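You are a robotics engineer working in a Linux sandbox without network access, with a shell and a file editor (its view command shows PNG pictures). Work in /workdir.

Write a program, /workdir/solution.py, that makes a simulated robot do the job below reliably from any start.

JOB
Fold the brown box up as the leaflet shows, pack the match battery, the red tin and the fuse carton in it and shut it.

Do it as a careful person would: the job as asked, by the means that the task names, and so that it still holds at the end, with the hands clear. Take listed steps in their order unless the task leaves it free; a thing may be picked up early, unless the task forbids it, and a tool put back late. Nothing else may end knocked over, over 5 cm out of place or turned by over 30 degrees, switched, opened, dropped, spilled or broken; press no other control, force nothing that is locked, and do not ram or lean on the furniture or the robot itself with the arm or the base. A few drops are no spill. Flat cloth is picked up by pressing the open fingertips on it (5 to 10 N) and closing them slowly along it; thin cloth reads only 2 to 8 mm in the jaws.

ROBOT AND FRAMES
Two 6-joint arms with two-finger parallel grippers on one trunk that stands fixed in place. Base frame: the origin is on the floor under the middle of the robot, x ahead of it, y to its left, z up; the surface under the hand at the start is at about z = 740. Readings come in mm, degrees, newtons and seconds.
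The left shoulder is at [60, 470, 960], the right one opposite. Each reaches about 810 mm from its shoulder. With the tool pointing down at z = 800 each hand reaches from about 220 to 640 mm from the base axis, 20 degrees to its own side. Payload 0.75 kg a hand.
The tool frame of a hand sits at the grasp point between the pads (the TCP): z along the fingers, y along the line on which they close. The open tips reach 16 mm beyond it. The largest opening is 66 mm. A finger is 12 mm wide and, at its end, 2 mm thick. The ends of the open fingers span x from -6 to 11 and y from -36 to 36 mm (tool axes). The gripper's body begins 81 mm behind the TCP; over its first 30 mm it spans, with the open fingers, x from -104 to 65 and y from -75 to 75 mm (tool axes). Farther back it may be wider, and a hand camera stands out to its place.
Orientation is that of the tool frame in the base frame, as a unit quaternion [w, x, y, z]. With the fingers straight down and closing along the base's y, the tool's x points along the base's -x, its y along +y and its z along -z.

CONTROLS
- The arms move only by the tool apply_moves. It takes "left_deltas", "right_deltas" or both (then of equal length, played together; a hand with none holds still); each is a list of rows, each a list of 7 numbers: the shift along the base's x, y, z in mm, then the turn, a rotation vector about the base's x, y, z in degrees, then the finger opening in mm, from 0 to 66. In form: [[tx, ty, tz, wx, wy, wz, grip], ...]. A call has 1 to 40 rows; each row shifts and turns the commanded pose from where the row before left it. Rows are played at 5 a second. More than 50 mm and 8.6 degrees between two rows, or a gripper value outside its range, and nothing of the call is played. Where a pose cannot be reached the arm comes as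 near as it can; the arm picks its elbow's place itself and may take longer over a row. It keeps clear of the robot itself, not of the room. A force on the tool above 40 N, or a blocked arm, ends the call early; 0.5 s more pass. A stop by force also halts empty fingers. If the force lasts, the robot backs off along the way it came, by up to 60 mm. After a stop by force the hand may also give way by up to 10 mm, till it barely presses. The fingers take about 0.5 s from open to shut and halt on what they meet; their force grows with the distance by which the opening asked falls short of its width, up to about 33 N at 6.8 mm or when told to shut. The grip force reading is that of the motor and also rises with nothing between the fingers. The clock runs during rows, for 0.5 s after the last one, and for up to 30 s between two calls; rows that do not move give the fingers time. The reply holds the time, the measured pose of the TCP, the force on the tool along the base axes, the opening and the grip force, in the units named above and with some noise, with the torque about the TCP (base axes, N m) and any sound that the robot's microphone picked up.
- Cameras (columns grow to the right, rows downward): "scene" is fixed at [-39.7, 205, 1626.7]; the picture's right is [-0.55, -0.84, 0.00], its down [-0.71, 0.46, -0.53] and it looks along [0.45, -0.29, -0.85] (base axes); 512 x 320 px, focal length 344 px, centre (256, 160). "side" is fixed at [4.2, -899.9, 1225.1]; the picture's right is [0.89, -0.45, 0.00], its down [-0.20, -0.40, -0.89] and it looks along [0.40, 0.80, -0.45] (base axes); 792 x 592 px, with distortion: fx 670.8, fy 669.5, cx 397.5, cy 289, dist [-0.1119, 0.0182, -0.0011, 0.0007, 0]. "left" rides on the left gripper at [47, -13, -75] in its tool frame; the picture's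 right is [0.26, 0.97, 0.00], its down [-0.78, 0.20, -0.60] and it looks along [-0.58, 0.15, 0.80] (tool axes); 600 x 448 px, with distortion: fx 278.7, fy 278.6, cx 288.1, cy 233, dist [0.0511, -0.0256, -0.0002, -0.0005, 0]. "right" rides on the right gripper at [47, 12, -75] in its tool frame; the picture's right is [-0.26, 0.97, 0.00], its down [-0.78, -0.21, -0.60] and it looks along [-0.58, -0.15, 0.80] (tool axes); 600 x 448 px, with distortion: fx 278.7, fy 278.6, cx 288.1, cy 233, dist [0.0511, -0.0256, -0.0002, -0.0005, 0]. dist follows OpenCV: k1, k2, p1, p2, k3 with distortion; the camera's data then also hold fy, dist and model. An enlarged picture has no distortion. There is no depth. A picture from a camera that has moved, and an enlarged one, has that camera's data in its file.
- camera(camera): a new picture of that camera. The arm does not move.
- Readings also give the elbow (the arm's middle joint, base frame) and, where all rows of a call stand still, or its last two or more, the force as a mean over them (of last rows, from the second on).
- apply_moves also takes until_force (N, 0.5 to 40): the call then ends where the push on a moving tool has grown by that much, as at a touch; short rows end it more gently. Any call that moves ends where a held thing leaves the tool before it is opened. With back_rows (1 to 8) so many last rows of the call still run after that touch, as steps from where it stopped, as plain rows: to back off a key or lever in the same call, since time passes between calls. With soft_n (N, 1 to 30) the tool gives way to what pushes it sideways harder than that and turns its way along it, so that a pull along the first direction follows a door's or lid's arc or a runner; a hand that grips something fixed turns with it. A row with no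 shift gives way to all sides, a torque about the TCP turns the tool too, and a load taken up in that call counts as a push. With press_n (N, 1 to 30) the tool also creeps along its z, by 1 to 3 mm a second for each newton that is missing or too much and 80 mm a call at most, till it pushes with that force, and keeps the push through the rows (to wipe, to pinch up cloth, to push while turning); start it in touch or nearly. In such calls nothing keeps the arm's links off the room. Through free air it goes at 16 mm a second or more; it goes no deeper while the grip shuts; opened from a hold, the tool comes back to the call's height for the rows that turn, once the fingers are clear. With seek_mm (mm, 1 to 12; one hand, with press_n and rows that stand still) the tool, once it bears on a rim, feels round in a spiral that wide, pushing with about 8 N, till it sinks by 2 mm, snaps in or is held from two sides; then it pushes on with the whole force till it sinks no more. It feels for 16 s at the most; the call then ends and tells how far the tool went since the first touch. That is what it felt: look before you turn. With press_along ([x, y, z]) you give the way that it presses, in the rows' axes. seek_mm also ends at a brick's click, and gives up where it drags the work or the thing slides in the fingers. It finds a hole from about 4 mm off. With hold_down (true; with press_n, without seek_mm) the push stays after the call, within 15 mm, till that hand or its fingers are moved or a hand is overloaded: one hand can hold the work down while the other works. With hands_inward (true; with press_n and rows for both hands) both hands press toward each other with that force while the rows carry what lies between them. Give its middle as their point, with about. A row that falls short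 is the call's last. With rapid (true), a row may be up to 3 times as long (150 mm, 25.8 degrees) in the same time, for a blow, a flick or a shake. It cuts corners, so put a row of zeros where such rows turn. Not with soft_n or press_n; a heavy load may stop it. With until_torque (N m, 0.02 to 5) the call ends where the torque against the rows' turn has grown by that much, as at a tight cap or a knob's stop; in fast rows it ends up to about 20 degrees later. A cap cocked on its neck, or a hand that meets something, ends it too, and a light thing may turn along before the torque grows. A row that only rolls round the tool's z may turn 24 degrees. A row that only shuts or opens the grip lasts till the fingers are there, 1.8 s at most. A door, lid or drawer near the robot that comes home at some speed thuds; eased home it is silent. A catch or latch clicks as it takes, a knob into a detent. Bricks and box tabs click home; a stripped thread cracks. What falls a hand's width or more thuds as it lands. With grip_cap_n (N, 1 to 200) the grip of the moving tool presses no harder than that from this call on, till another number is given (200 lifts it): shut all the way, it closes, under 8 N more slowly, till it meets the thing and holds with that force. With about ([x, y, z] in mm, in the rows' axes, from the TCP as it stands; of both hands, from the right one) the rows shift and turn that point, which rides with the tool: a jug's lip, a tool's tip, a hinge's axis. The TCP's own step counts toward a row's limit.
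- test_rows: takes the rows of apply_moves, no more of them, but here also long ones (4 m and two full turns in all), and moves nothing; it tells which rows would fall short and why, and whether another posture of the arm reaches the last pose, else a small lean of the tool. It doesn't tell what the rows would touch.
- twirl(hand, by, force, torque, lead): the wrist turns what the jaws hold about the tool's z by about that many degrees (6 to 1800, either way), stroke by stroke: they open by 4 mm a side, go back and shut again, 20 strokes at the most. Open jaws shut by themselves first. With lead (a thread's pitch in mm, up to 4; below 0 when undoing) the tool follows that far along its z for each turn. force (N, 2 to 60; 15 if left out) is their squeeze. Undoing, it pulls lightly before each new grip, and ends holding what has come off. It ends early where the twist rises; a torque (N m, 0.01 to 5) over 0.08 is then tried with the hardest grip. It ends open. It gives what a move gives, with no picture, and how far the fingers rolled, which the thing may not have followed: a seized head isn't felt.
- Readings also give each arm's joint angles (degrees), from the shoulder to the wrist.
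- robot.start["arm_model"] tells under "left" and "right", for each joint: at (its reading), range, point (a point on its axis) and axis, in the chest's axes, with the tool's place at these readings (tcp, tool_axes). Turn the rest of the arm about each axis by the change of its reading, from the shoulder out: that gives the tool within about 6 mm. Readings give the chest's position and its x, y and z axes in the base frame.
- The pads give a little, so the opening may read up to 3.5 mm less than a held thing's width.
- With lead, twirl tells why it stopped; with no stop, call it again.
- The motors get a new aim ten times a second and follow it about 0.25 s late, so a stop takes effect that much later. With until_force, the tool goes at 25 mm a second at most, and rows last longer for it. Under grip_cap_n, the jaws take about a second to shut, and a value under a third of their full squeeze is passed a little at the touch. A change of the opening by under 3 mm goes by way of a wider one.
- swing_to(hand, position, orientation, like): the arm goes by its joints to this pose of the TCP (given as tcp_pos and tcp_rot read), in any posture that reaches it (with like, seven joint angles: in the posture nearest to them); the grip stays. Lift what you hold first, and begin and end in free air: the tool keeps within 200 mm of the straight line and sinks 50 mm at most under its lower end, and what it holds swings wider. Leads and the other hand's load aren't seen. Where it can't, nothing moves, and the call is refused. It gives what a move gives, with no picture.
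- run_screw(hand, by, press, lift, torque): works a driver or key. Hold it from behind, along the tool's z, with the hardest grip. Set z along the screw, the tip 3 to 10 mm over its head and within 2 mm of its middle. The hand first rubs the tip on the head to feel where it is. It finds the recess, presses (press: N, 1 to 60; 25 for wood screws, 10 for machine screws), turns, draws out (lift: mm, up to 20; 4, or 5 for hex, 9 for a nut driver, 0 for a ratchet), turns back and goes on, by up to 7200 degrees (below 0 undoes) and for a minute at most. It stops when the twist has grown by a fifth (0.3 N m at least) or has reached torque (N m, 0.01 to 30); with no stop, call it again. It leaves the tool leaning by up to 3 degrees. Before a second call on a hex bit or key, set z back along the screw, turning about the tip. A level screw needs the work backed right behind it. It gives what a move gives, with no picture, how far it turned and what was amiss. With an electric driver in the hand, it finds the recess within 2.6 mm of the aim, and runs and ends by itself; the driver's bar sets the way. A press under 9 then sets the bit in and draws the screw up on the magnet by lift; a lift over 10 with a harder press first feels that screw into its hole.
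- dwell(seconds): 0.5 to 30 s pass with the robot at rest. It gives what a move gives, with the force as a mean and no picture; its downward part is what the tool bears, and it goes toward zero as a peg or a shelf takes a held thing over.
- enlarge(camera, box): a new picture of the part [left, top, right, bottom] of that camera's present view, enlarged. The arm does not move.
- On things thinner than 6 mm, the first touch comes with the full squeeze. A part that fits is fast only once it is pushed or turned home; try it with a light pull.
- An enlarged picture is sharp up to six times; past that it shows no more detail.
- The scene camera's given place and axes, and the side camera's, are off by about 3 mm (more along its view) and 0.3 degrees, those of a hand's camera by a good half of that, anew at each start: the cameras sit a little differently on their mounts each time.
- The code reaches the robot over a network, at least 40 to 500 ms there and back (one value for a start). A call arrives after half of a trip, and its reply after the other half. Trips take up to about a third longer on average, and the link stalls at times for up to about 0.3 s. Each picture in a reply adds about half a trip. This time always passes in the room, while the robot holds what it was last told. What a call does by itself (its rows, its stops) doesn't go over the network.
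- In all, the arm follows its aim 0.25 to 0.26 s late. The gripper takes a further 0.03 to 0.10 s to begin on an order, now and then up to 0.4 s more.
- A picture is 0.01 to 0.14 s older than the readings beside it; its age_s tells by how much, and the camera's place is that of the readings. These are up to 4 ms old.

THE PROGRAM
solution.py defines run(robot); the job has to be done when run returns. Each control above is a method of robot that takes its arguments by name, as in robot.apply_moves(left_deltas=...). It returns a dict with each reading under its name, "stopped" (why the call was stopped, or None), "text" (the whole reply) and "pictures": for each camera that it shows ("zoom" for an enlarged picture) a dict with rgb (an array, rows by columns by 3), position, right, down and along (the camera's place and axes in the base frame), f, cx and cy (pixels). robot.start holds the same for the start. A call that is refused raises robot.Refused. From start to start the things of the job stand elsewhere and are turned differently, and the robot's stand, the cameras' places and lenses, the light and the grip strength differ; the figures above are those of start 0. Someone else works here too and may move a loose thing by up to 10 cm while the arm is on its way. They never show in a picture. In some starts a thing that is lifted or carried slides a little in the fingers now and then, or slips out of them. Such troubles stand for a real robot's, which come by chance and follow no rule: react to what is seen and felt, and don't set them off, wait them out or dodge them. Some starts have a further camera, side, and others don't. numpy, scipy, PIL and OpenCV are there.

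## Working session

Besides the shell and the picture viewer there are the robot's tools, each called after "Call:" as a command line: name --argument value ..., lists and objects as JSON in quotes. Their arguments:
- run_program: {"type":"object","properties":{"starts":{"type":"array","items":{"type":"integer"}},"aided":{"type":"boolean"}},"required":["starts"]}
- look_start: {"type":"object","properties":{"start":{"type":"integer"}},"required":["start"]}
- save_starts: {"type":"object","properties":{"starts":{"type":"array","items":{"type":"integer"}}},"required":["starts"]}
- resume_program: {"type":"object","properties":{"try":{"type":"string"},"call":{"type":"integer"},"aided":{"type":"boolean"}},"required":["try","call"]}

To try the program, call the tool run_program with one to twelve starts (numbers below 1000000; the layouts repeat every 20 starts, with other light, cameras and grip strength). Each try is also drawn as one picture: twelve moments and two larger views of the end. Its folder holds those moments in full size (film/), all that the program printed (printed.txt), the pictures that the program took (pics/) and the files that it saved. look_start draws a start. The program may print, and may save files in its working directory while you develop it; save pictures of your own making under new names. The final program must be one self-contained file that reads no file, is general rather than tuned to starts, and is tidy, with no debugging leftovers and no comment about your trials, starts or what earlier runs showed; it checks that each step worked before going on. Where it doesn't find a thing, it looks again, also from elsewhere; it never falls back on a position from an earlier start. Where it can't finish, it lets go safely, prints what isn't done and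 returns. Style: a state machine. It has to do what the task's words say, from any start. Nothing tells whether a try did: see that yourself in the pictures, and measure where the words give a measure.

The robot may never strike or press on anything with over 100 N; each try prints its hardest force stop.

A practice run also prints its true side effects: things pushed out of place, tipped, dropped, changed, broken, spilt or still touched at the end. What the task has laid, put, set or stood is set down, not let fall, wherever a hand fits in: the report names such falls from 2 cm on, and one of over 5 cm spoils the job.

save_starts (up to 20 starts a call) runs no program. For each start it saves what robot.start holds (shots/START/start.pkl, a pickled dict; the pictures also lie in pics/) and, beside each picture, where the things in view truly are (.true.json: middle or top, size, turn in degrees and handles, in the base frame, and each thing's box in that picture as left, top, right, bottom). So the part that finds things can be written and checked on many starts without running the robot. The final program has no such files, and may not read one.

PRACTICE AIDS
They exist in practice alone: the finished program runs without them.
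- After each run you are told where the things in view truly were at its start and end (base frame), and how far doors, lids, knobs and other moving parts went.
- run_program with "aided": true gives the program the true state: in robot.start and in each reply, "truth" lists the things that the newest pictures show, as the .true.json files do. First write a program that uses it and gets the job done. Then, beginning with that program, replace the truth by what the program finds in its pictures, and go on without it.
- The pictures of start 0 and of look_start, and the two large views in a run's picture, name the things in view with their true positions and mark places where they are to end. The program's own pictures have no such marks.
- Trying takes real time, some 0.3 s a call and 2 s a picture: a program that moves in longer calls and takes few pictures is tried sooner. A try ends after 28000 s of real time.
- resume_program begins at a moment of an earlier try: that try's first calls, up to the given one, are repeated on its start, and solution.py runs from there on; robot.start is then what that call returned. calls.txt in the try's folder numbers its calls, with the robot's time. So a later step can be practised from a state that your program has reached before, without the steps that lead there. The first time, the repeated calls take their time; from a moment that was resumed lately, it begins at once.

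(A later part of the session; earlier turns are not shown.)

View /workdir/my/b101.png

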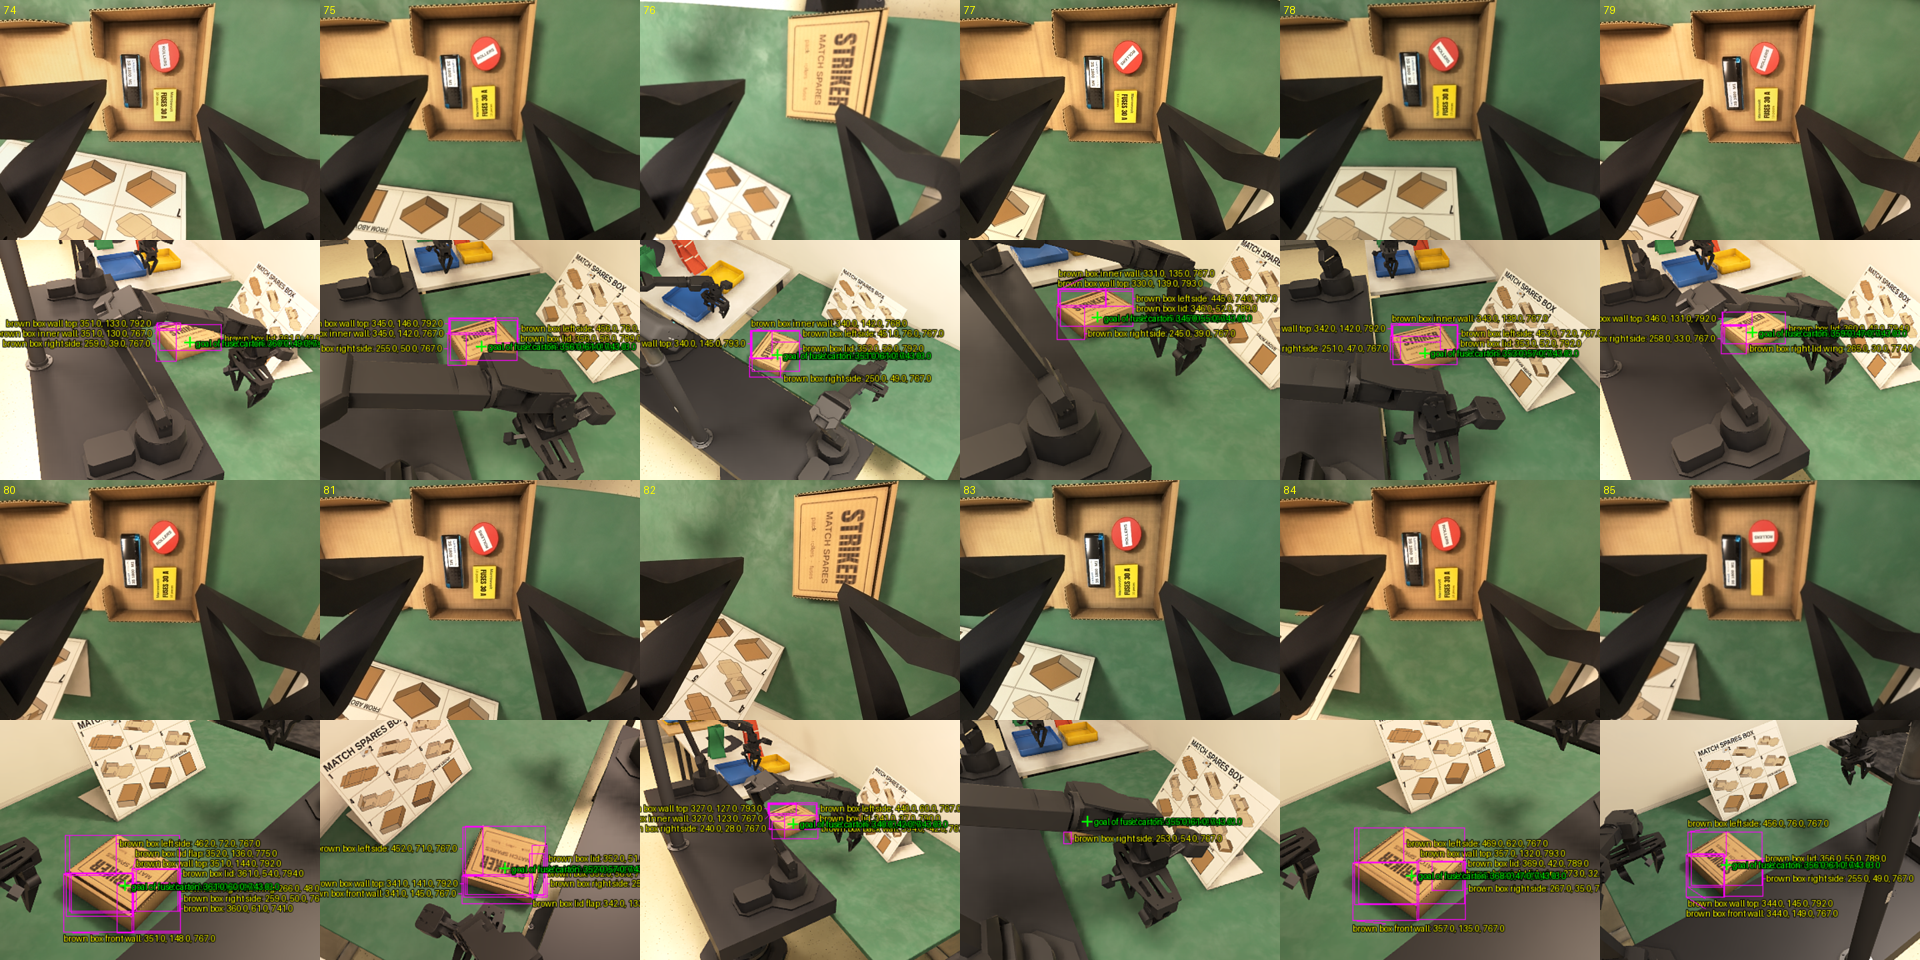

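Call:
run_program --starts '[86,87,88,89,90,91,92,93,94,95,96,97]'

```text
start 86: the program ran to its end; ended at 1119 s after 708 calls; force stops 3, the hardest at 40 N; side effects: none; picture: runs/102_start86/film.png
truly, at the start (base frame, mm): brown box middle [337.0, -123.0, 741.0], turned 159.0 degrees; match battery middle [333.0, 186.0, 749.0], turned 7.0 degrees; brown box inside top [337.0, -125.0, 743.0], turned 159.0 degrees; red tin middle [429.0, 151.0, 751.0], turned -1.0 degrees; fuse carton middle [506.0, 171.0, 750.0], turned -179.0 degrees; brown box back wall middle [297.0, -228.0, 741.0], turned to -0.0 degrees (shut 90.0, open 0.0); brown box inner wall middle [397.0, 35.0, 741.0], turned to -0.0 degrees (shut 90.0, open 0.0); brown box right side middle [218.0, -78.0, 741.0], turned to 0.0 degrees (shut 90.0, open 0.0); brown box left side middle [456.0, -168.0, 741.0], turned to 0.0 degrees (shut 90.0, open 0.0); brown box right back ear middle [179.0, -183.0, 741.0], turned to 0.0 degrees (shut 90.0, open 0.0); brown box front wall middle [377.0, -18.0, 741.0], turned to -0.0 degrees (shut 90.0, open 0.0); brown box left back ear middle [416.0, -273.0, 741.0], turned to 0.0 degrees (shut 90.0, open 0.0); brown box wall top middle [387.0, 9.0, 741.0], turned to -0.0 degrees (shut 90.0, open 0.0); brown box right front ear middle [258.0, 27.0, 741.0], turned to -0.0 degrees (shut 90.0, open 0.0); brown box lid middle [259.0, -328.0, 741.0], turned to -0.0 degrees (shut 90.0, open 0.0); brown box left front ear middle [496.0, -63.0, 741.0], turned to -0.0 degrees (shut 90.0, open 0.0)
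truly, at the end (base frame, mm): brown box middle [361.0, 51.0, 741.0], turned -171.0 degrees; match battery middle [371.0, 17.0, 752.0], turned 98.0 degrees; brown box inside top [361.0, 50.0, 743.0], turned -171.0 degrees; red tin middle [318.0, 69.0, 754.0], turned 0.0 degrees; fuse carton middle [393.0, 79.0, 753.0], turned -172.0 degrees; brown box wall top middle [348.0, 134.0, 793.0], turned to 90.5 degrees (shut 90.0, open 0.0); brown box front wall middle [348.0, 137.0, 767.0], turned to 89.4 degrees (shut 90.0, open 0.0); brown box lid flap middle [350.0, 126.0, 777.0], turned to 88.8 degrees (shut 90.0, open 0.0); brown box inner wall middle [349.0, 130.0, 767.0], turned to 88.7 degrees (shut 90.0, open 0.0); brown box right front ear middle [277.0, 123.0, 767.0], turned to 89.6 degrees (shut 90.0, open 0.0); brown box left front ear middle [420.0, 145.0, 767.0], turned to 89.6 degrees (shut 90.0, open 0.0); brown box lid middle [362.0, 44.0, 795.0], turned to 90.5 degrees (shut 90.0, open 0.0); brown box right lid wing middle [265.0, 33.0, 776.0], turned to 87.9 degrees (shut 90.0, open 0.0); brown box right side middle [260.0, 36.0, 767.0], turned to 89.3 degrees (shut 90.0, open 0.0); brown box left lid wing middle [456.0, 62.0, 776.0], turned to 93.9 degrees (shut 90.0, open 0.0); brown box left side middle [462.0, 66.0, 767.0], turned to 89.4 degrees (shut 90.0, open 0.0)
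truly, parts that move: brown box back wall turns from 90 (shut) to 0 (open) degrees: -0 at the start, -1.6 to 90.5 on the way, 87.4 at the end; brown box inner wall turns from 90 (shut) to 0 (open) degrees: -0 at the start, -0.1 to 123.4 on the way, 88.7 at the end; brown box right side turns from 90 (shut) to 0 (open) degrees: 0 at the start, 0 to 150.3 on the way, 89.3 at the end; brown box left side turns from 90 (shut) to 0 (open) degrees: 0 at the start, 0 to 149.9 on the way, 89.4 at the end; brown box right back ear turns from 90 (shut) to 0 (open) degrees: 0 at the start, -34.3 to 160.5 on the way, 89.4 at the end; brown box front wall turns from 90 (shut) to 0 (open) degrees: -0 at the start, -5.3 to 90.5 on the way, 89.4 at the end; brown box left back ear turns from 90 (shut) to 0 (open) degrees: 0 at the start, -30.4 to 160.2 on the way, 89.4 at the end; brown box wall top turns from 90 (shut) to 0 (open) degrees: -0 at the start, -0.7 to 95.1 on the way, 90.5 at the end
At 0 s: find the blank
At 56 s: make room for folding
At 109 s: make room for folding
At 125 s: make room for folding
At 141 s: make room for folding
At 159 s: make room for folding
At 159 s: raise the far side wall
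At 242 s: raise the near side wall
At 332 s: raise the near side wall
At 377 s: turn the four ears in
At 495 s: crease the inner wall
At 554 s: roll the front wall over and lock it
At 672 s: raise the far wing
At 702 s: raise the far wing
At 766 s: raise the near wing
At 860 s: raise the flap
At 888 s: raise the flap
At 944 s: pack the battery, the tin and the carton
At 971 s: pack the battery, the tin and the carton
At 989 s: pack the battery, the tin and the carton
At 1010 s: pack the battery, the tin and the carton
At 1026 s: shut the lid
The box is folded, packed and shut.

start 87: the program ran to its end; ended at 1169 s after 800 calls; force stops 4, the hardest at 46 N; side effects: none; picture: runs/102_start87/film.png
truly, at the start (base frame, mm): brown box middle [311.0, -202.0, 741.0], turned -174.0 degrees; match battery middle [366.0, 228.0, 749.0], turned 105.0 degrees; brown box inside top [311.0, -204.0, 743.0], turned -174.0 degrees; red tin middle [369.0, 91.0, 751.0], turned 26.0 degrees; fuse carton middle [461.0, 89.0, 750.0], turned -163.0 degrees; brown box left back ear middle [448.0, -301.0, 741.0], turned to 0.0 degrees (shut 90.0, open 0.0); brown box back wall middle [322.0, -314.0, 741.0], turned to -0.0 degrees (shut 90.0, open 0.0); brown box left side middle [437.0, -190.0, 741.0], turned to 0.0 degrees (shut 90.0, open 0.0); brown box inner wall middle [294.0, -34.0, 741.0], turned to -0.0 degrees (shut 90.0, open 0.0); brown box left lid wing middle [449.0, -412.0, 741.0], turned to 0.0 degrees (shut 90.0, open 0.0); brown box lid middle [333.0, -420.0, 741.0], turned to 0.0 degrees (shut 90.0, open 0.0); brown box wall top middle [297.0, -62.0, 741.0], turned to -0.0 degrees (shut 90.0, open 0.0); brown box front wall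 middle [300.0, -91.0, 741.0], turned to -0.0 degrees (shut 90.0, open 0.0); brown box left front ear middle [426.0, -78.0, 741.0], turned to -0.0 degrees (shut 90.0, open 0.0); brown box right back ear middle [196.0, -326.0, 741.0], turned to 0.0 degrees (shut 90.0, open 0.0); brown box right side middle [184.0, -215.0, 741.0], turned to 0.0 degrees (shut 90.0, open 0.0)
truly, at the end (base frame, mm): brown box middle [364.0, 57.0, 741.0], turned -173.0 degrees; match battery middle [371.0, 18.0, 752.0], turned 97.0 degrees; brown box inside top [364.0, 55.0, 743.0], turned -173.0 degrees; red tin middle [317.0, 71.0, 754.0], turned 25.0 degrees; fuse carton middle [399.0, 83.0, 753.0], turned -174.0 degrees; brown box wall top middle [354.0, 140.0, 793.0], turned to 90.0 degrees (shut 90.0, open 0.0); brown box front wall middle [353.0, 143.0, 767.0], turned to 89.4 degrees (shut 90.0, open 0.0); brown box right front ear middle [282.0, 131.0, 767.0], turned to 89.6 degrees (shut 90.0, open 0.0); brown box lid flap middle [355.0, 132.0, 774.0], turned to 87.9 degrees (shut 90.0, open 0.0); brown box inner wall middle [354.0, 136.0, 767.0], turned to 89.2 degrees (shut 90.0, open 0.0); brown box left front ear middle [426.0, 149.0, 767.0], turned to 89.6 degrees (shut 90.0, open 0.0); brown box lid middle [365.0, 50.0, 794.0], turned to 91.7 degrees (shut 90.0, open 0.0); brown box right lid wing middle [269.0, 41.0, 774.0], turned to 90.4 degrees (shut 90.0, open 0.0); brown box right side middle [263.0, 44.0, 767.0], turned to 89.3 degrees (shut 90.0, open 0.0); brown box left lid wing middle [460.0, 65.0, 774.0], turned to 91.6 degrees (shut 90.0, open 0.0); brown box left side middle [465.0, 70.0, 767.0], turned to 89.5 degrees (shut 90.0, open 0.0)
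truly, parts that move: brown box left back ear turns from 90 (shut) to 0 (open) degrees: 0 at the start, -28.6 to 160 on the way, 89.4 at the end; brown box back wall turns from 90 (shut) to 0 (open) degrees: -0 at the start, -1.6 to 90.5 on the way, 87.5 at the end; brown box left side turns from 90 (shut) to 0 (open) degrees: 0 at the start, 0 to 148.9 on the way, 89.5 at the end; brown box inner wall turns from 90 (shut) to 0 (open) degrees: -0 at the start, -0.1 to 138.6 on the way, 89.2 at the end; brown box left lid wing turns from 90 (shut) to 0 (open) degrees: 0 at the start, 0 to 172 on the way, 91.6 at the end; brown box lid turns from 90 (shut) to 0 (open) degrees: 0 at the start, -0.5 to 92 on the way, 91.7 at the end; brown box wall top turns from 90 (shut) to 0 (open) degrees: -0 at the start, -0.9 to 95.1 on the way, 90 at the end; brown box front wall turns from 90 (shut) to 0 (open) degrees: -0 at the start, -3.2 to 90.6 on the way, 89.4 at the end
At 0 s: find the blank
At 49 s: make room for folding
At 92 s: make room for folding
At 110 s: make room for folding
At 130 s: make room for folding
At 130 s: raise the far side wall
At 202 s: raise the far side wall
At 260 s: raise the far side wall
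At 318 s: raise the near side wall
At 406 s: raise the near side wall
At 447 s: turn the four ears in
At 561 s: crease the inner wall
At 620 s: roll the front wall over and lock it
At 734 s: raise the far wing
At 759 s: raise the far wing
At 832 s: raise the near wing
At 878 s: raise the near wing
At 938 s: raise the flap
At 990 s: pack the battery, the tin and the carton
At 1029 s: pack the battery, the tin and the carton
At 1049 s: pack the battery, the tin and the carton
At 1067 s: pack the battery, the tin and the carton
At 1082 s: shut the lid
The box is folded, packed and shut.

start 88: the program ran to its end; ended at 1413 s after 958 calls; force stops 6, the hardest at 45 N; side effects: none; picture: runs/102_start88/film.png
truly, at the start (base frame, mm): brown box middle [348.0, -199.0, 741.0], turned 160.0 degrees; match battery middle [484.0, 245.0, 749.0], turned 120.0 degrees; brown box inside top [348.0, -201.0, 743.0], turned 160.0 degrees; red tin middle [374.0, 103.0, 751.0], turned 156.0 degrees; fuse carton middle [557.0, 69.0, 750.0], turned -101.0 degrees; brown box left side middle [468.0, -242.0, 741.0], turned to 0.0 degrees (shut 90.0, open 0.0); brown box left back ear middle [431.0, -347.0, 741.0], turned to 0.0 degrees (shut 90.0, open 0.0); brown box inner wall middle [405.0, -40.0, 741.0], turned to -0.0 degrees (shut 90.0, open 0.0); brown box back wall middle [311.0, -305.0, 741.0], turned to -0.0 degrees (shut 90.0, open 0.0); brown box right front ear middle [266.0, -51.0, 741.0], turned to -0.0 degrees (shut 90.0, open 0.0); leaflet middle [665.0, -235.0, 873.0], turned -94.0 degrees; brown box wall top middle [395.0, -66.0, 741.0], turned to -0.0 degrees (shut 90.0, open 0.0); brown box left front ear middle [506.0, -136.0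, 741.0], turned to -0.0 degrees (shut 90.0, open 0.0); brown box front wall middle [386.0, -94.0, 741.0], turned to -0.0 degrees (shut 90.0, open 0.0); brown box left lid wing middle [384.0, -448.0, 741.0], turned to 0.0 degrees (shut 90.0, open 0.0); brown box lid middle [275.0, -406.0, 741.0], turned to 0.0 degrees (shut 90.0, open 0.0)
truly, at the end (base frame, mm): brown box middle [356.0, 63.0, 741.0], turned -172.0 degrees; match battery middle [361.0, 30.0, 752.0], turned 97.0 degrees; brown box inside top [356.0, 62.0, 743.0], turned -172.0 degrees; red tin middle [313.0, 78.0, 754.0], turned 157.0 degrees; fuse carton middle [393.0, 96.0, 753.0], turned -172.0 degrees; brown box wall top middle [345.0, 146.0, 793.0], turned to 89.4 degrees (shut 90.0, open 0.0); brown box front wall middle [345.0, 149.0, 767.0], turned to 89.4 degrees (shut 90.0, open 0.0); brown box right front ear middle [273.0, 136.0, 767.0], turned to 89.6 degrees (shut 90.0, open 0.0); brown box inner wall middle [346.0, 142.0, 768.0], turned to 89.8 degrees (shut 90.0, open 0.0); brown box lid flap middle [346.0, 139.0, 769.0], turned to 89.0 degrees (shut 90.0, open 0.0); brown box left front ear middle [417.0, 155.0, 767.0], turned to 89.6 degrees (shut 90.0, open 0.0); brown box lid middle [357.0, 58.0, 791.0], turned to 91.2 degrees (shut 90.0, open 0.0); brown box right lid wing middle [260.0, 48.0, 771.0], turned to 88.3 degrees (shut 90.0, open 0.0); brown box right side middle [255.0, 50.0, 767.0], turned to 89.3 degrees (shut 90.0, open 0.0); brown box left lid wing middle [452.0, 74.0, 771.0], turned to 92.2 degrees (shut 90.0, open 0.0); brown box left side middle [457.0, 77.0, 767.0], turned to 89.3 degrees (shut 90.0, open 0.0)
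truly, parts that move: brown box left side turns from 90 (shut) to 0 (open) degrees: 0 at the start, 0 to 147.8 on the way, 89.3 at the end; brown box left back ear turns from 90 (shut) to 0 (open) degrees: 0 at the start, -26.8 to 159.9 on the way, 89.6 at the end; brown box inner wall turns from 90 (shut) to 0 (open) degrees: -0 at the start, -0.1 to 135.5 on the way, 89.8 at the end; brown box back wall turns from 90 (shut) to 0 (open) degrees: -0 at the start, -3.1 to 90.5 on the way, 89.8 at the end; brown box right front ear turns from 90 (shut) to 0 (open) degrees: -0 at the start, -39.9 to 158.9 on the way, 89.6 at the end; brown box wall top turns from 90 (shut) to 0 (open) degrees: -0 at the start, -0.9 to 95.1 on the way, 89.4 at the end; brown box left front ear turns from 90 (shut) to 0 (open) degrees: -0 at the start, -26.5 to 157.2 on the way, 89.6 at the end; brown box front wall turns from 90 (shut) to 0 (open) degrees: -0 at the start, -4.6 to 90.6 on the way, 89.4 at the end
At 0 s: find the blank
At 52 s: make room for folding
At 93 s: make room for folding
At 111 s: make room for folding
At 129 s: make room for folding
At 143 s: make room for folding
At 164 s: make room for folding
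At 164 s: raise the far side wall
At 243 s: raise the far side wall
At 302 s: raise the near side wall
At 384 s: turn the four ears in
At 498 s: crease the inner wall
At 566 s: roll the front wall over and lock it
At 687 s: roll the front wall over and lock it
At 801 s: roll the front wall over and lock it
At 909 s: raise the far wing
At 968 s: raise the far wing
At 1018 s: raise the near wing
At 1110 s: raise the near wing
At 1169 s: raise the flap
At 1235 s: pack the battery, the tin and the carton
At 1273 s: pack the battery, the tin and the carton
At 1292 s: pack the battery, the tin and the carton
At 1308 s: pack the battery, the tin and the carton
At 1324 s: shut the lid
The box is folded, packed and shut.

start 89: the program ran to its end; ended at 1154 s after 765 calls; force stops 2, the hardest at 43 N; side effects: none; picture: runs/102_start89/film.png
truly, at the start (base frame, mm): brown box middle [422.0, -148.0, 741.0], turned 149.0 degrees; match battery middle [602.0, 150.0, 749.0], turned 8.0 degrees; brown box inside top [421.0, -149.0, 743.0], turned 149.0 degrees; red tin middle [600.0, 40.0, 751.0], turned 56.0 degrees; fuse carton middle [468.0, 115.0, 750.0], turned -58.0 degrees; brown box right front ear middle [371.0, 14.0, 741.0], turned to -0.0 degrees (shut 90.0, open 0.0); brown box right side middle [313.0, -83.0, 741.0], turned to 0.0 degrees (shut 90.0, open 0.0); brown box right back ear middle [256.0, -179.0, 741.0], turned to 0.0 degrees (shut 90.0, open 0.0); brown box back wall middle [364.0, -244.0, 741.0], turned to -0.0 degrees (shut 90.0, open 0.0); brown box right lid wing middle [208.0, -279.0, 741.0], turned to 0.0 degrees (shut 90.0, open 0.0); brown box inner wall middle [509.0, -3.0, 741.0], turned to -0.0 degrees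 (shut 90.0, open 0.0); brown box front wall middle [480.0, -52.0, 741.0], turned to -0.0 degrees (shut 90.0, open 0.0); brown box wall top middle [495.0, -27.0, 741.0], turned to -0.0 degrees (shut 90.0, open 0.0); brown box lid middle [309.0, -336.0, 741.0], turned to 0.0 degrees (shut 90.0, open 0.0); brown box left side middle [531.0, -213.0, 741.0], turned to 0.0 degrees (shut 90.0, open 0.0); brown box left back ear middle [474.0, -309.0, 741.0], turned to 0.0 degrees (shut 90.0, open 0.0)
truly, at the end (base frame, mm): brown box middle [358.0, 63.0, 741.0], turned -173.0 degrees; match battery middle [361.0, 26.0, 752.0], turned 98.0 degrees; brown box inside top [358.0, 62.0, 743.0], turned -173.0 degrees; red tin middle [316.0, 80.0, 754.0], turned 56.0 degrees; fuse carton middle [397.0, 93.0, 753.0], turned 6.0 degrees; brown box wall top middle [347.0, 146.0, 793.0], turned to 89.9 degrees (shut 90.0, open 0.0); brown box front wall middle [347.0, 150.0, 767.0], turned to 89.4 degrees (shut 90.0, open 0.0); brown box right front ear middle [276.0, 137.0, 767.0], turned to 89.6 degrees (shut 90.0, open 0.0); brown box inner wall middle [348.0, 143.0, 767.0], turned to 89.3 degrees (shut 90.0, open 0.0); brown box lid flap middle [348.0, 138.0, 765.0], turned to 85.1 degrees (shut 90.0, open 0.0); brown box left front ear middle [419.0, 155.0, 767.0], turned to 89.6 degrees (shut 90.0, open 0.0); brown box lid middle [359.0, 56.0, 789.0], turned to 94.6 degrees (shut 90.0, open 0.0); brown box right side middle [257.0, 50.0, 767.0], turned to 89.7 degrees (shut 90.0, open 0.0); brown box right lid wing middle [263.0, 47.0, 769.0], turned to 92.7 degrees (shut 90.0, open 0.0); brown box left side middle [459.0, 76.0, 767.0], turned to 89.7 degrees (shut 90.0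, open 0.0); brown box left lid wing middle [454.0, 71.0, 769.0], turned to 93.1 degrees (shut 90.0, open 0.0)
truly, parts that move: brown box right front ear turns from 90 (shut) to 0 (open) degrees: -0 at the start, -27.6 to 157.7 on the way, 89.6 at the end; brown box right side turns from 90 (shut) to 0 (open) degrees: 0 at the start, 0 to 146.8 on the way, 89.7 at the end; brown box right back ear turns from 90 (shut) to 0 (open) degrees: 0 at the start, -27.6 to 161.1 on the way, 89.5 at the end; brown box back wall turns from 90 (shut) to 0 (open) degrees: -0 at the start, -1.6 to 90.5 on the way, 87.7 at the end; brown box right lid wing turns from 90 (shut) to 0 (open) degrees: 0 at the start, 0 to 172 on the way, 92.7 at the end; brown box inner wall turns from 90 (shut) to 0 (open) degrees: -0 at the start, -0.1 to 132.6 on the way, 89.3 at the end; brown box front wall turns from 90 (shut) to 0 (open) degrees: -0 at the start, -6.7 to 90.5 on the way, 89.4 at the end; brown box wall top turns from 90 (shut) to 0 (open) degrees: -0 at the start, -0.7 to 95.2 on the way, 89.9 at the end
At 0 s: find the blank
At 47 s: make room for folding
At 97 s: make room for folding
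At 111 s: make room for folding
At 130 s: make room for folding
At 147 s: make room for folding
At 165 s: make room for folding
At 165 s: raise the far side wall
At 252 s: raise the far side wall
At 312 s: raise the near side wall
At 398 s: raise the near side wall
At 451 s: raise the near side wall
At 451 s: turn the four ears in
At 567 s: crease the inner wall
At 626 s: roll the front wall over and lock it
At 740 s: raise the far wing
At 769 s: raise the far wing
At 833 s: raise the near wing
At 919 s: raise the flap
At 975 s: pack the battery, the tin and the carton
At 1015 s: pack the battery, the tin and the carton
At 1033 s: pack the battery, the tin and the carton
At 1050 s: pack the battery, the tin and the carton
At 1065 s: shut the lid
The box is folded, packed and shut.

start 90: the program ran to its end; ended at 1111 s after 710 calls; force stops 3, the hardest at 45 N; side effects: none; picture: runs/102_start90/film.png
truly, at the start (base frame, mm): brown box middle [350.0, -61.0, 741.0], turned -161.0 degrees; match battery middle [272.0, 212.0, 749.0], turned -79.0 degrees; brown box inside top [351.0, -62.0, 743.0], turned -161.0 degrees; red tin middle [384.0, 270.0, 751.0], turned 26.0 degrees; fuse carton middle [525.0, 226.0, 750.0], turned -41.0 degrees; brown box front wall middle [314.0, 46.0, 741.0], turned to -0.0 degrees (shut 90.0, open 0.0); brown box right front ear middle [194.0, 5.0, 741.0], turned to -0.0 degrees (shut 90.0, open 0.0); brown box wall top middle [305.0, 73.0, 741.0], turned to -0.0 degrees (shut 90.0, open 0.0); brown box right side middle [230.0, -101.0, 741.0], turned to 0.0 degrees (shut 90.0, open 0.0); brown box inner wall middle [296.0, 100.0, 741.0], turned to -0.0 degrees (shut 90.0, open 0.0); brown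 box back wall middle [386.0, -167.0, 741.0], turned to -0.0 degrees (shut 90.0, open 0.0); brown box left front ear middle [435.0, 86.0, 741.0], turned to -0.0 degrees (shut 90.0, open 0.0); brown box left side middle [471.0, -20.0, 741.0], turned to 0.0 degrees (shut 90.0, open 0.0); brown box right back ear middle [266.0, -207.0, 741.0], turned to 0.0 degrees (shut 90.0, open 0.0); brown box left back ear middle [506.0, -126.0, 741.0], turned to 0.0 degrees (shut 90.0, open 0.0); brown box lid middle [421.0, -269.0, 741.0], turned to 0.0 degrees (shut 90.0, open 0.0)
truly, at the end (base frame, mm): brown box middle [356.0, 58.0, 741.0], turned -174.0 degrees; match battery middle [364.0, 21.0, 752.0], turned -83.0 degrees; brown box inside top [356.0, 56.0, 743.0], turned -174.0 degrees; red tin middle [312.0, 80.0, 754.0], turned 21.0 degrees; fuse carton middle [392.0, 88.0, 753.0], turned 8.0 degrees; brown box wall top middle [347.0, 141.0, 793.0], turned to 90.5 degrees (shut 90.0, open 0.0); brown box front wall middle [347.0, 144.0, 767.0], turned to 89.4 degrees (shut 90.0, open 0.0); brown box lid flap middle [348.0, 133.0, 778.0], turned to 89.0 degrees (shut 90.0, open 0.0); brown box inner wall middle [347.0, 137.0, 767.0], turned to 88.7 degrees (shut 90.0, open 0.0); brown box left front ear middle [419.0, 148.0, 767.0], turned to 89.6 degrees (shut 90.0, open 0.0); brown box lid middle [356.0, 51.0, 796.0], turned to 90.2 degrees (shut 90.0, open 0.0); brown box right lid wing middle [260.0, 45.0, 776.0], turned to 92.1 degrees (shut 90.0, open 0.0); brown box right side middle [254.0, 47.0, 767.0], turned to 89.2 degrees (shut 90.0, open 0.0); brown box left lid wing middle [451.0, 65.0, 776.0], turned to 93.9 degrees (shut 90.0, open 0.0); brown box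 left side middle [457.0, 68.0, 767.0], turned to 89.6 degrees (shut 90.0, open 0.0); brown box right back ear middle [291.0, -33.0, 767.0], turned to 89.4 degrees (shut 90.0, open 0.0)
truly, parts that move: brown box front wall turns from 90 (shut) to 0 (open) degrees: -0 at the start, -5.9 to 90.5 on the way, 89.4 at the end; brown box right front ear turns from 90 (shut) to 0 (open) degrees: -0 at the start, -31 to 159.9 on the way, 89.6 at the end; brown box wall top turns from 90 (shut) to 0 (open) degrees: -0 at the start, -0.7 to 95.1 on the way, 90.5 at the end; brown box right side turns from 90 (shut) to 0 (open) degrees: 0 at the start, 0 to 149.2 on the way, 89.2 at the end; brown box inner wall turns from 90 (shut) to 0 (open) degrees: -0 at the start, -0.1 to 126.1 on the way, 88.7 at the end; brown box back wall turns from 90 (shut) to 0 (open) degrees: -0 at the start, -1.7 to 90.5 on the way, 87.4 at the end; brown box left front ear turns from 90 (shut) to 0 (open) degrees: -0 at the start, -27.1 to 159.9 on the way, 89.6 at the end; brown box left side turns from 90 (shut) to 0 (open) degrees: 0 at the start, 0 to 148.1 on the way, 89.6 at the end
At 0 s: find the blank
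At 51 s: make room for folding
At 116 s: make room for folding
At 133 s: make room for folding
At 133 s: raise the far side wall
At 207 s: raise the far side wall
At 266 s: raise the near side wall
At 351 s: raise the near side wall
At 394 s: turn the four ears in
At 511 s: crease the inner wall
At 573 s: roll the front wall over and lock it
At 699 s: raise the far wing
At 769 s: raise the near wing
At 858 s: raise the flap
At 916 s: pack the battery, the tin and the carton
At 942 s: pack the battery, the tin and the carton
At 960 s: pack the battery, the tin and the carton
At 979 s: pack the battery, the tin and the carton
At 994 s: shut the lid
The box is folded, packed and shut.

start 91: the program ran to its end; ended at 1028 s after 641 calls; force stops 3, the hardest at 40 N; side effects: none; picture: runs/102_start91/film.png
truly, at the start (base frame, mm): brown box middle [363.0, -181.0, 741.0], turned -177.0 degrees; match battery middle [284.0, 152.0, 749.0], turned 46.0 degrees; brown box inside top [363.0, -182.0, 743.0], turned -177.0 degrees; red tin middle [423.0, 96.0, 751.0], turned 8.0 degrees; fuse carton middle [409.0, 206.0, 750.0], turned 145.0 degrees; brown box front wall middle [358.0, -68.0, 741.0], turned to -0.0 degrees (shut 90.0, open 0.0); brown box wall top middle [357.0, -40.0, 741.0], turned to -0.0 degrees (shut 90.0, open 0.0); brown box inner wall middle [355.0, -11.0, 741.0], turned to -0.0 degrees (shut 90.0, open 0.0); brown box right front ear middle [231.0, -74.0, 741.0], turned to -0.0 degrees (shut 90.0, open 0.0); brown box right side middle [236.0, -187.0, 741.0], turned to 0.0 degrees (shut 90.0, open 0.0); brown box left front ear middle [485.0, -62.0, 741.0], turned to -0.0 degrees (shut 90.0, open 0.0); brown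 box left side middle [490.0, -175.0, 741.0], turned to 0.0 degrees (shut 90.0, open 0.0); brown box back wall middle [369.0, -293.0, 741.0], turned to -0.0 degrees (shut 90.0, open 0.0); brown box right back ear middle [242.0, -298.0, 741.0], turned to 0.0 degrees (shut 90.0, open 0.0); brown box left back ear middle [496.0, -286.0, 741.0], turned to 0.0 degrees (shut 90.0, open 0.0); leaflet middle [676.0, -101.0, 873.0], turned -98.0 degrees
truly, at the end (base frame, mm): brown box middle [359.0, 55.0, 741.0], turned -174.0 degrees; match battery middle [362.0, 14.0, 752.0], turned 96.0 degrees; brown box inside top [359.0, 54.0, 743.0], turned -174.0 degrees; red tin middle [316.0, 74.0, 754.0], turned 7.0 degrees; fuse carton middle [396.0, 79.0, 753.0], turned -173.0 degrees; brown box wall top middle [350.0, 139.0, 792.0], turned to 91.0 degrees (shut 90.0, open 0.0); brown box front wall middle [350.0, 142.0, 767.0], turned to 89.4 degrees (shut 90.0, open 0.0); brown box right front ear middle [278.0, 131.0, 767.0], turned to 89.6 degrees (shut 90.0, open 0.0); brown box inner wall middle [351.0, 135.0, 767.0], turned to 88.2 degrees (shut 90.0, open 0.0); brown box lid flap middle [351.0, 130.0, 767.0], turned to 86.5 degrees (shut 90.0, open 0.0); brown box left front ear middle [422.0, 146.0, 767.0], turned to 89.6 degrees (shut 90.0, open 0.0); brown box lid middle [360.0, 49.0, 790.0], turned to 93.4 degrees (shut 90.0, open 0.0); brown box right side middle [258.0, 45.0, 767.0], turned to 89.5 degrees (shut 90.0, open 0.0); brown box right lid wing middle [264.0, 42.0, 771.0], turned to 92.9 degrees (shut 90.0, open 0.0); brown box left lid wing middle [455.0, 62.0, 771.0], turned to 93.1 degrees (shut 90.0, open 0.0); brown box left side middle [460.0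, 66.0, 767.0], turned to 89.9 degrees (shut 90.0, open 0.0)
truly, parts that move: brown box front wall turns from 90 (shut) to 0 (open) degrees: -0 at the start, -6 to 90.6 on the way, 89.4 at the end; brown box wall top turns from 90 (shut) to 0 (open) degrees: -0 at the start, -0.8 to 95.2 on the way, 91 at the end; brown box inner wall turns from 90 (shut) to 0 (open) degrees: -0 at the start, -0.1 to 123.7 on the way, 88.2 at the end; brown box right front ear turns from 90 (shut) to 0 (open) degrees: -0 at the start, -29.5 to 159.7 on the way, 89.6 at the end; brown box right side turns from 90 (shut) to 0 (open) degrees: 0 at the start, 0 to 149.4 on the way, 89.5 at the end; brown box left front ear turns from 90 (shut) to 0 (open) degrees: -0 at the start, -30.1 to 158.6 on the way, 89.6 at the end; brown box left side turns from 90 (shut) to 0 (open) degrees: 0 at the start, 0 to 149.2 on the way, 89.9 at the end; brown box back wall turns from 90 (shut) to 0 (open) degrees: -0 at the start, -1.8 to 90.5 on the way, 88 at the end
At 0 s: find the blank
At 54 s: make room for folding
At 101 s: make room for folding
At 118 s: make room for folding
At 140 s: make room for folding
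At 140 s: raise the far side wall
At 221 s: raise the near side wall
At 307 s: turn the four ears in
At 427 s: crease the inner wall
At 490 s: roll the front wall over and lock it
At 609 s: raise the far wing
At 680 s: raise the near wing
At 775 s: raise the flap
At 838 s: pack the battery, the tin and the carton
At 878 s: pack the battery, the tin and the carton
At 897 s: pack the battery, the tin and the carton
At 917 s: pack the battery, the tin and the carton
At 934 s: shut the lid
The box is folded, packed and shut.

start 92: the program ran to its end; ended at 1223 s after 687 calls; force stops 3, the hardest at 45 N; side effects: none; picture: runs/102_start92/film.png
truly, at the start (base frame, mm): brown box middle [329.0, -128.0, 741.0], turned 164.0 degrees; match battery middle [487.0, 190.0, 749.0], turned 143.0 degrees; brown box inside top [328.0, -130.0, 743.0], turned 164.0 degrees; red tin middle [362.0, 131.0, 751.0], turned 22.0 degrees; fuse carton middle [583.0, 68.0, 750.0], turned -135.0 degrees; brown box back wall middle [298.0, -237.0, 741.0], turned to -0.0 degrees (shut 90.0, open 0.0); brown box left side middle [451.0, -163.0, 741.0], turned to 0.0 degrees (shut 90.0, open 0.0); brown box left back ear middle [421.0, -270.0, 741.0], turned to 0.0 degrees (shut 90.0, open 0.0); brown box inner wall middle [374.0, 35.0, 741.0], turned to -0.0 degrees (shut 90.0, open 0.0); brown box wall top middle [366.0, 8.0, 741.0], turned to -0.0 degrees (shut 90.0, open 0.0); brown box right front ear middle [236.0, 14.0, 741.0], turned to -0.0 degrees (shut 90.0, open 0.0); brown box front wall middle [359.0, -20.0, 741.0], turned to -0.0 degrees (shut 90.0, open 0.0); brown box lid middle [270.0, -340.0, 741.0], turned to 0.0 degrees (shut 90.0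, open 0.0); brown box left front ear middle [481.0, -54.0, 741.0], turned to -0.0 degrees (shut 90.0, open 0.0); brown box left lid wing middle [381.0, -374.0, 741.0], turned to 0.0 degrees (shut 90.0, open 0.0); brown box right side middle [206.0, -94.0, 741.0], turned to 0.0 degrees (shut 90.0, open 0.0)
truly, at the end (base frame, mm): brown box middle [352.0, 55.0, 741.0], turned -173.0 degrees; match battery middle [355.0, 21.0, 752.0], turned 98.0 degrees; brown box inside top [352.0, 54.0, 743.0], turned -173.0 degrees; red tin middle [306.0, 75.0, 754.0], turned 21.0 degrees; fuse carton middle [387.0, 86.0, 753.0], turned -173.0 degrees; brown box wall top middle [341.0, 138.0, 792.0], turned to 91.9 degrees (shut 90.0, open 0.0); brown box front wall middle [340.0, 142.0, 767.0], turned to 89.4 degrees (shut 90.0, open 0.0); brown box inner wall middle [341.0, 134.0, 767.0], turned to 87.3 degrees (shut 90.0, open 0.0); brown box right front ear middle [269.0, 129.0, 767.0], turned to 89.6 degrees (shut 90.0, open 0.0); brown box lid flap middle [342.0, 130.0, 765.0], turned to 85.1 degrees (shut 90.0, open 0.0); brown box left front ear middle [412.0, 148.0, 767.0], turned to 89.6 degrees (shut 90.0, open 0.0); brown box lid middle [352.0, 48.0, 789.0], turned to 94.6 degrees (shut 90.0, open 0.0); brown box right side middle [251.0, 42.0, 767.0], turned to 89.7 degrees (shut 90.0, open 0.0); brown box right lid wing middle [258.0, 39.0, 769.0], turned to 95.2 degrees (shut 90.0, open 0.0); brown box left side middle [452.0, 69.0, 767.0], turned to 89.7 degrees (shut 90.0, open 0.0); brown box left lid wing middle [447.0, 63.0, 769.0], turned to 94.2 degrees (shut 90.0, open 0.0)
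truly, parts that move: brown box back wall turns from 90 (shut) to 0 (open) degrees: -0 at the start, -1.5 to 90.5 on the way, 87.7 at the end; brown box left side turns from 90 (shut) to 0 (open) degrees: 0 at the start, 0 to 149.4 on the way, 89.7 at the end; brown box left back ear turns from 90 (shut) to 0 (open) degrees: 0 at the start, -28.8 to 159.4 on the way, 89.5 at the end; brown box inner wall turns from 90 (shut) to 0 (open) degrees: -0 at the start, -0.1 to 136.4 on the way, 87.3 at the end; brown box wall top turns from 90 (shut) to 0 (open) degrees: -0 at the start, -1.1 to 95.1 on the way, 91.9 at the end; brown box right front ear turns from 90 (shut) to 0 (open) degrees: -0 at the start, -32.3 to 160.2 on the way, 89.6 at the end; brown box front wall turns from 90 (shut) to 0 (open) degrees: -0 at the start, -6.1 to 90.6 on the way, 89.4 at the end; brown box lid turns from 90 (shut) to 0 (open) degrees: 0 at the start, -0.8 to 94.6 on the way, 94.6 at the end
At 0 s: find the blank
At 62 s: make room for folding
At 121 s: make room for folding
At 142 s: make room for folding
At 160 s: make room for folding
At 182 s: make room for folding
At 182 s: raise the far side wall
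At 287 s: raise the near side wall
At 398 s: turn the four ears in
At 530 s: crease the inner wall
At 610 s: roll the front wall over and lock it
At 738 s: raise the far wing
At 819 s: raise the near wing
At 928 s: raise the flap
At 997 s: pack the battery, the tin and the carton
Setback: the match battery was missed
At 1034 s: pack the battery, the tin and the carton
At 1060 s: pack the battery, the tin and the carton
At 1081 s: pack the battery, the tin and the carton
At 1101 s: pack the battery, the tin and the carton
At 1120 s: shut the lid
The box is folded, packed and shut.

start 93: the program ran to its end; ended at 1075 s after 687 calls; force stops 3, the hardest at 46 N; side effects: none; picture: runs/102_start93/film.png
truly, at the start (base frame, mm): brown box middle [311.0, -270.0, 741.0], turned -180.0 degrees; match battery middle [381.0, 145.0, 749.0], turned 28.0 degrees; brown box inside top [311.0, -272.0, 743.0], turned -180.0 degrees; red tin middle [346.0, 19.0, 751.0], turned -180.0 degrees; fuse carton middle [515.0, -48.0, 750.0], turned 100.0 degrees; brown box left back ear middle [438.0, -382.0, 741.0], turned to 0.0 degrees (shut 90.0, open 0.0); brown box back wall middle [311.0, -383.0, 741.0], turned to -0.0 degrees (shut 90.0, open 0.0); brown box left side middle [438.0, -270.0, 741.0], turned to 0.0 degrees (shut 90.0, open 0.0); brown box inner wall middle [310.0, -101.0, 741.0], turned to -0.0 degrees (shut 90.0, open 0.0); brown box left lid wing middle [428.0, -493.0, 741.0], turned to 0.0 degrees (shut 90.0, open 0.0); brown box wall top middle [310.0, -129.0, 741.0], turned to -0.0 degrees (shut 90.0, open 0.0); brown box lid middle [312.0, -490.0, 741.0], turned to 0.0 degrees (shut 90.0, open 0.0); brown box front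 wall middle [311.0, -158.0, 741.0], turned to -0.0 degrees (shut 90.0, open 0.0); brown box left front ear middle [438.0, -157.0, 741.0], turned to -0.0 degrees (shut 90.0, open 0.0); brown box right back ear middle [184.0, -383.0, 741.0], turned to 0.0 degrees (shut 90.0, open 0.0); brown box right side middle [184.0, -271.0, 741.0], turned to 0.0 degrees (shut 90.0, open 0.0)
truly, at the end (base frame, mm): brown box middle [357.0, 59.0, 741.0], turned -174.0 degrees; match battery middle [365.0, 22.0, 752.0], turned 96.0 degrees; red tin middle [315.0, 74.0, 754.0], turned -179.0 degrees; fuse carton middle [393.0, 85.0, 753.0], turned -175.0 degrees; brown box wall top middle [347.0, 142.0, 792.0], turned to 91.1 degrees (shut 90.0, open 0.0); brown box front wall middle [347.0, 145.0, 767.0], turned to 89.4 degrees (shut 90.0, open 0.0); brown box right front ear middle [275.0, 134.0, 767.0], turned to 89.6 degrees (shut 90.0, open 0.0); brown box inner wall middle [348.0, 138.0, 767.0], turned to 88.1 degrees (shut 90.0, open 0.0); brown box lid flap middle [348.0, 134.0, 766.0], turned to 85.6 degrees (shut 90.0, open 0.0); brown box left front ear middle [419.0, 150.0, 767.0], turned to 89.6 degrees (shut 90.0, open 0.0); brown box lid middle [357.0, 52.0, 790.0], turned to 94.1 degrees (shut 90.0, open 0.0); brown box right side middle [256.0, 48.0, 767.0], turned to 89.6 degrees (shut 90.0, open 0.0); brown box right lid wing middle [261.0, 44.0, 770.0], turned to 91.6 degrees (shut 90.0, open 0.0); brown box left lid wing middle [453.0, 66.0, 770.0], turned to 92.6 degrees (shut 90.0, open 0.0); brown box left side middle [458.0, 71.0, 767.0], turned to 89.6 degrees (shut 90.0, open 0.0); brown box right back ear middle [293.0, -32.0, 767.0], turned to 89.5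 degrees (shut 90.0, open 0.0)
truly, parts that move: brown box left back ear turns from 90 (shut) to 0 (open) degrees: 0 at the start, -33.4 to 160.3 on the way, 89.4 at the end; brown box back wall turns from 90 (shut) to 0 (open) degrees: -0 at the start, -1.5 to 90.5 on the way, 87.6 at the end; brown box left side turns from 90 (shut) to 0 (open) degrees: 0 at the start, 0 to 150.1 on the way, 89.6 at the end; brown box inner wall turns from 90 (shut) to 0 (open) degrees: -0 at the start, -0.1 to 126.7 on the way, 88.1 at the end; brown box left lid wing turns from 90 (shut) to 0 (open) degrees: 0 at the start, 0 to 172 on the way, 92.6 at the end; brown box wall top turns from 90 (shut) to 0 (open) degrees: -0 at the start, -0.9 to 95 on the way, 91.1 at the end; brown box lid turns from 90 (shut) to 0 (open) degrees: 0 at the start, -0.5 to 94.3 on the way, 94.1 at the end; brown box front wall turns from 90 (shut) to 0 (open) degrees: -0 at the start, -5.5 to 90.5 on the way, 89.4 at the end
At 0 s: find the blank
At 47 s: make room for folding
At 94 s: make room for folding
Setback: a thing is no longer where it was seen
At 98 s: make room for folding
At 117 s: make room for folding
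At 138 s: make room for folding
At 156 s: make room for folding
At 156 s: raise the far side wall
At 233 s: raise the near side wall
At 326 s: raise the near side wall
At 369 s: turn the four ears in
At 486 s: crease the inner wall
At 546 s: roll the front wall over and lock it
At 657 s: raise the far wing
At 734 s: raise the near wing
At 831 s: raise the flap
At 893 s: pack the battery, the tin and the carton
At 933 s: pack the battery, the tin and the carton
At 952 s: pack the battery, the tin and the carton
At 970 s: pack the battery, the tin and the carton
At 985 s: shut the lid
The box is folded, packed and shut.

start 94: the program ran to its end; ended at 1195 s after 644 calls; force stops 2, the hardest at 42 N; side effects: none; picture: runs/102_start94/film.png
truly, at the start (base frame, mm): brown box middle [288.0, -121.0, 741.0], turned 166.0 degrees; match battery middle [254.0, 297.0, 749.0], turned -5.0 degrees; brown box inside top [288.0, -123.0, 743.0], turned 166.0 degrees; red tin middle [275.0, 155.0, 751.0], turned 15.0 degrees; fuse carton middle [390.0, 178.0, 750.0], turned 43.0 degrees; brown box left side middle [411.0, -152.0, 741.0], turned to 0.0 degrees (shut 90.0, open 0.0); brown box front wall middle [316.0, -12.0, 741.0], turned to -0.0 degrees (shut 90.0, open 0.0); brown box left front ear middle [439.0, -43.0, 741.0], turned to -0.0 degrees (shut 90.0, open 0.0); brown box wall top middle [323.0, 16.0, 741.0], turned to -0.0 degrees (shut 90.0, open 0.0); brown box back wall middle [260.0, -230.0, 741.0], turned to -0.0 degrees (shut 90.0, open 0.0); brown box inner wall middle [330.0, 43.0, 741.0], turned to -0.0 degrees (shut 90.0, open 0.0); brown box left back ear middle [384.0, -261.0, 741.0], turned to 0.0 degrees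 (shut 90.0, open 0.0); brown box right front ear middle [193.0, 19.0, 741.0], turned to -0.0 degrees (shut 90.0, open 0.0); leaflet middle [632.0, -68.0, 873.0], turned -94.0 degrees; brown box lid middle [234.0, -333.0, 741.0], turned to 0.0 degrees (shut 90.0, open 0.0); brown box left lid wing middle [346.0, -365.0, 741.0], turned to 0.0 degrees (shut 90.0, open 0.0)
truly, at the end (base frame, mm): brown box middle [353.0, 62.0, 741.0], turned -172.0 degrees; match battery middle [356.0, 23.0, 752.0], turned -82.0 degrees; brown box inside top [353.0, 60.0, 743.0], turned -172.0 degrees; red tin middle [309.0, 78.0, 754.0], turned 16.0 degrees; fuse carton middle [389.0, 87.0, 753.0], turned 9.0 degrees; brown box wall top middle [342.0, 144.0, 792.0], turned to 92.3 degrees (shut 90.0, open 0.0); brown box front wall middle [342.0, 148.0, 767.0], turned to 89.4 degrees (shut 90.0, open 0.0); brown box inner wall middle [343.0, 141.0, 767.0], turned to 86.9 degrees (shut 90.0, open 0.0); brown box lid flap middle [343.0, 136.0, 772.0], turned to 87.4 degrees (shut 90.0, open 0.0); brown box right front ear middle [270.0, 135.0, 767.0], turned to 89.6 degrees (shut 90.0, open 0.0); brown box left front ear middle [414.0, 154.0, 767.0], turned to 89.6 degrees (shut 90.0, open 0.0); brown box lid middle [354.0, 55.0, 793.0], turned to 92.3 degrees (shut 90.0, open 0.0); brown box right lid wing middle [259.0, 45.0, 773.0], turned to 92.9 degrees (shut 90.0, open 0.0); brown box right side middle [252.0, 48.0, 767.0], turned to 89.5 degrees (shut 90.0, open 0.0); brown box left lid wing middle [449.0, 71.0, 773.0], turned to 91.9 degrees (shut 90.0, open 0.0); brown box left side middle [454.0, 75.0, 767.0], turned to 89.8 degrees (shut 90.0, open 0.0)
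truly, parts that move: brown box left side turns from 90 (shut) to 0 (open) degrees: 0 at the start, 0 to 148.4 on the way, 89.8 at the end; brown box front wall turns from 90 (shut) to 0 (open) degrees: -0 at the start, -3.9 to 90.5 on the way, 89.4 at the end; brown box left front ear turns from 90 (shut) to 0 (open) degrees: -0 at the start, -26.7 to 161.1 on the way, 89.6 at the end; brown box wall top turns from 90 (shut) to 0 (open) degrees: -0 at the start, -0.8 to 95.2 on the way, 92.3 at the end; brown box back wall turns from 90 (shut) to 0 (open) degrees: -0 at the start, -1.6 to 90.5 on the way, 87.5 at the end; brown box inner wall turns from 90 (shut) to 0 (open) degrees: -0 at the start, -0.1 to 128.1 on the way, 86.9 at the end; brown box left back ear turns from 90 (shut) to 0 (open) degrees: 0 at the start, -26.9 to 159.6 on the way, 89.4 at the end; brown box right front ear turns from 90 (shut) to 0 (open) degrees: -0 at the start, -15.5 to 160.8 on the way, 89.6 at the end
At 0 s: find the blank
At 61 s: make room for folding
At 123 s: make room for folding
At 145 s: make room for folding
At 145 s: raise the far side wall
At 232 s: raise the near side wall
At 336 s: turn the four ears in
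At 473 s: crease the inner wall
At 554 s: roll the front wall over and lock it
At 701 s: raise the far wing
At 785 s: raise the near wing
At 895 s: raise the flap
At 970 s: pack the battery, the tin and the carton
At 1023 s: pack the battery, the tin and the carton
At 1047 s: pack the battery, the tin and the carton
At 1071 s: pack the battery, the tin and the carton
At 1090 s: shut the lid
The box is folded, packed and shut.

start 95: the program ran to its end; ended at 1471 s after 731 calls; force stops 4, the hardest at 40 N; side effects: none; picture: runs/102_start95/film.png
truly, at the start (base frame, mm): brown box middle [316.0, -6.0, 741.0], turned 174.0 degrees; match battery middle [346.0, 224.0, 749.0], turned -81.0 degrees; brown box inside top [316.0, -8.0, 743.0], turned 174.0 degrees; red tin middle [516.0, 372.0, 751.0], turned 127.0 degrees; fuse carton middle [517.0, 255.0, 750.0], turned 170.0 degrees; brown box right side middle [189.0, 7.0, 741.0], turned to 0.0 degrees (shut 90.0, open 0.0); brown box front wall middle [327.0, 106.0, 741.0], turned to -0.0 degrees (shut 90.0, open 0.0); brown box back wall middle [304.0, -118.0, 741.0], turned to -0.0 degrees (shut 90.0, open 0.0); brown box wall top middle [330.0, 134.0, 741.0], turned to -0.0 degrees (shut 90.0, open 0.0); brown box right front ear middle [201.0, 119.0, 741.0], turned to -0.0 degrees (shut 90.0, open 0.0); brown box right back ear middle [178.0, -104.0, 741.0], turned to 0.0 degrees (shut 90.0, open 0.0); brown box left side middle [442.0, -19.0, 741.0], turned to 0.0 degrees (shut 90.0, open 0.0); brown box inner wall middle [333.0, 163.0, 741.0], turned to -0.0 degrees (shut 90.0, open 0.0); brown box left front ear middle [453.0, 93.0, 741.0], turned to -0.0 degrees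 (shut 90.0, open 0.0); brown box left back ear middle [431.0, -130.0, 741.0], turned to 0.0 degrees (shut 90.0, open 0.0); brown box lid middle [294.0, -224.0, 741.0], turned to 0.0 degrees (shut 90.0, open 0.0)
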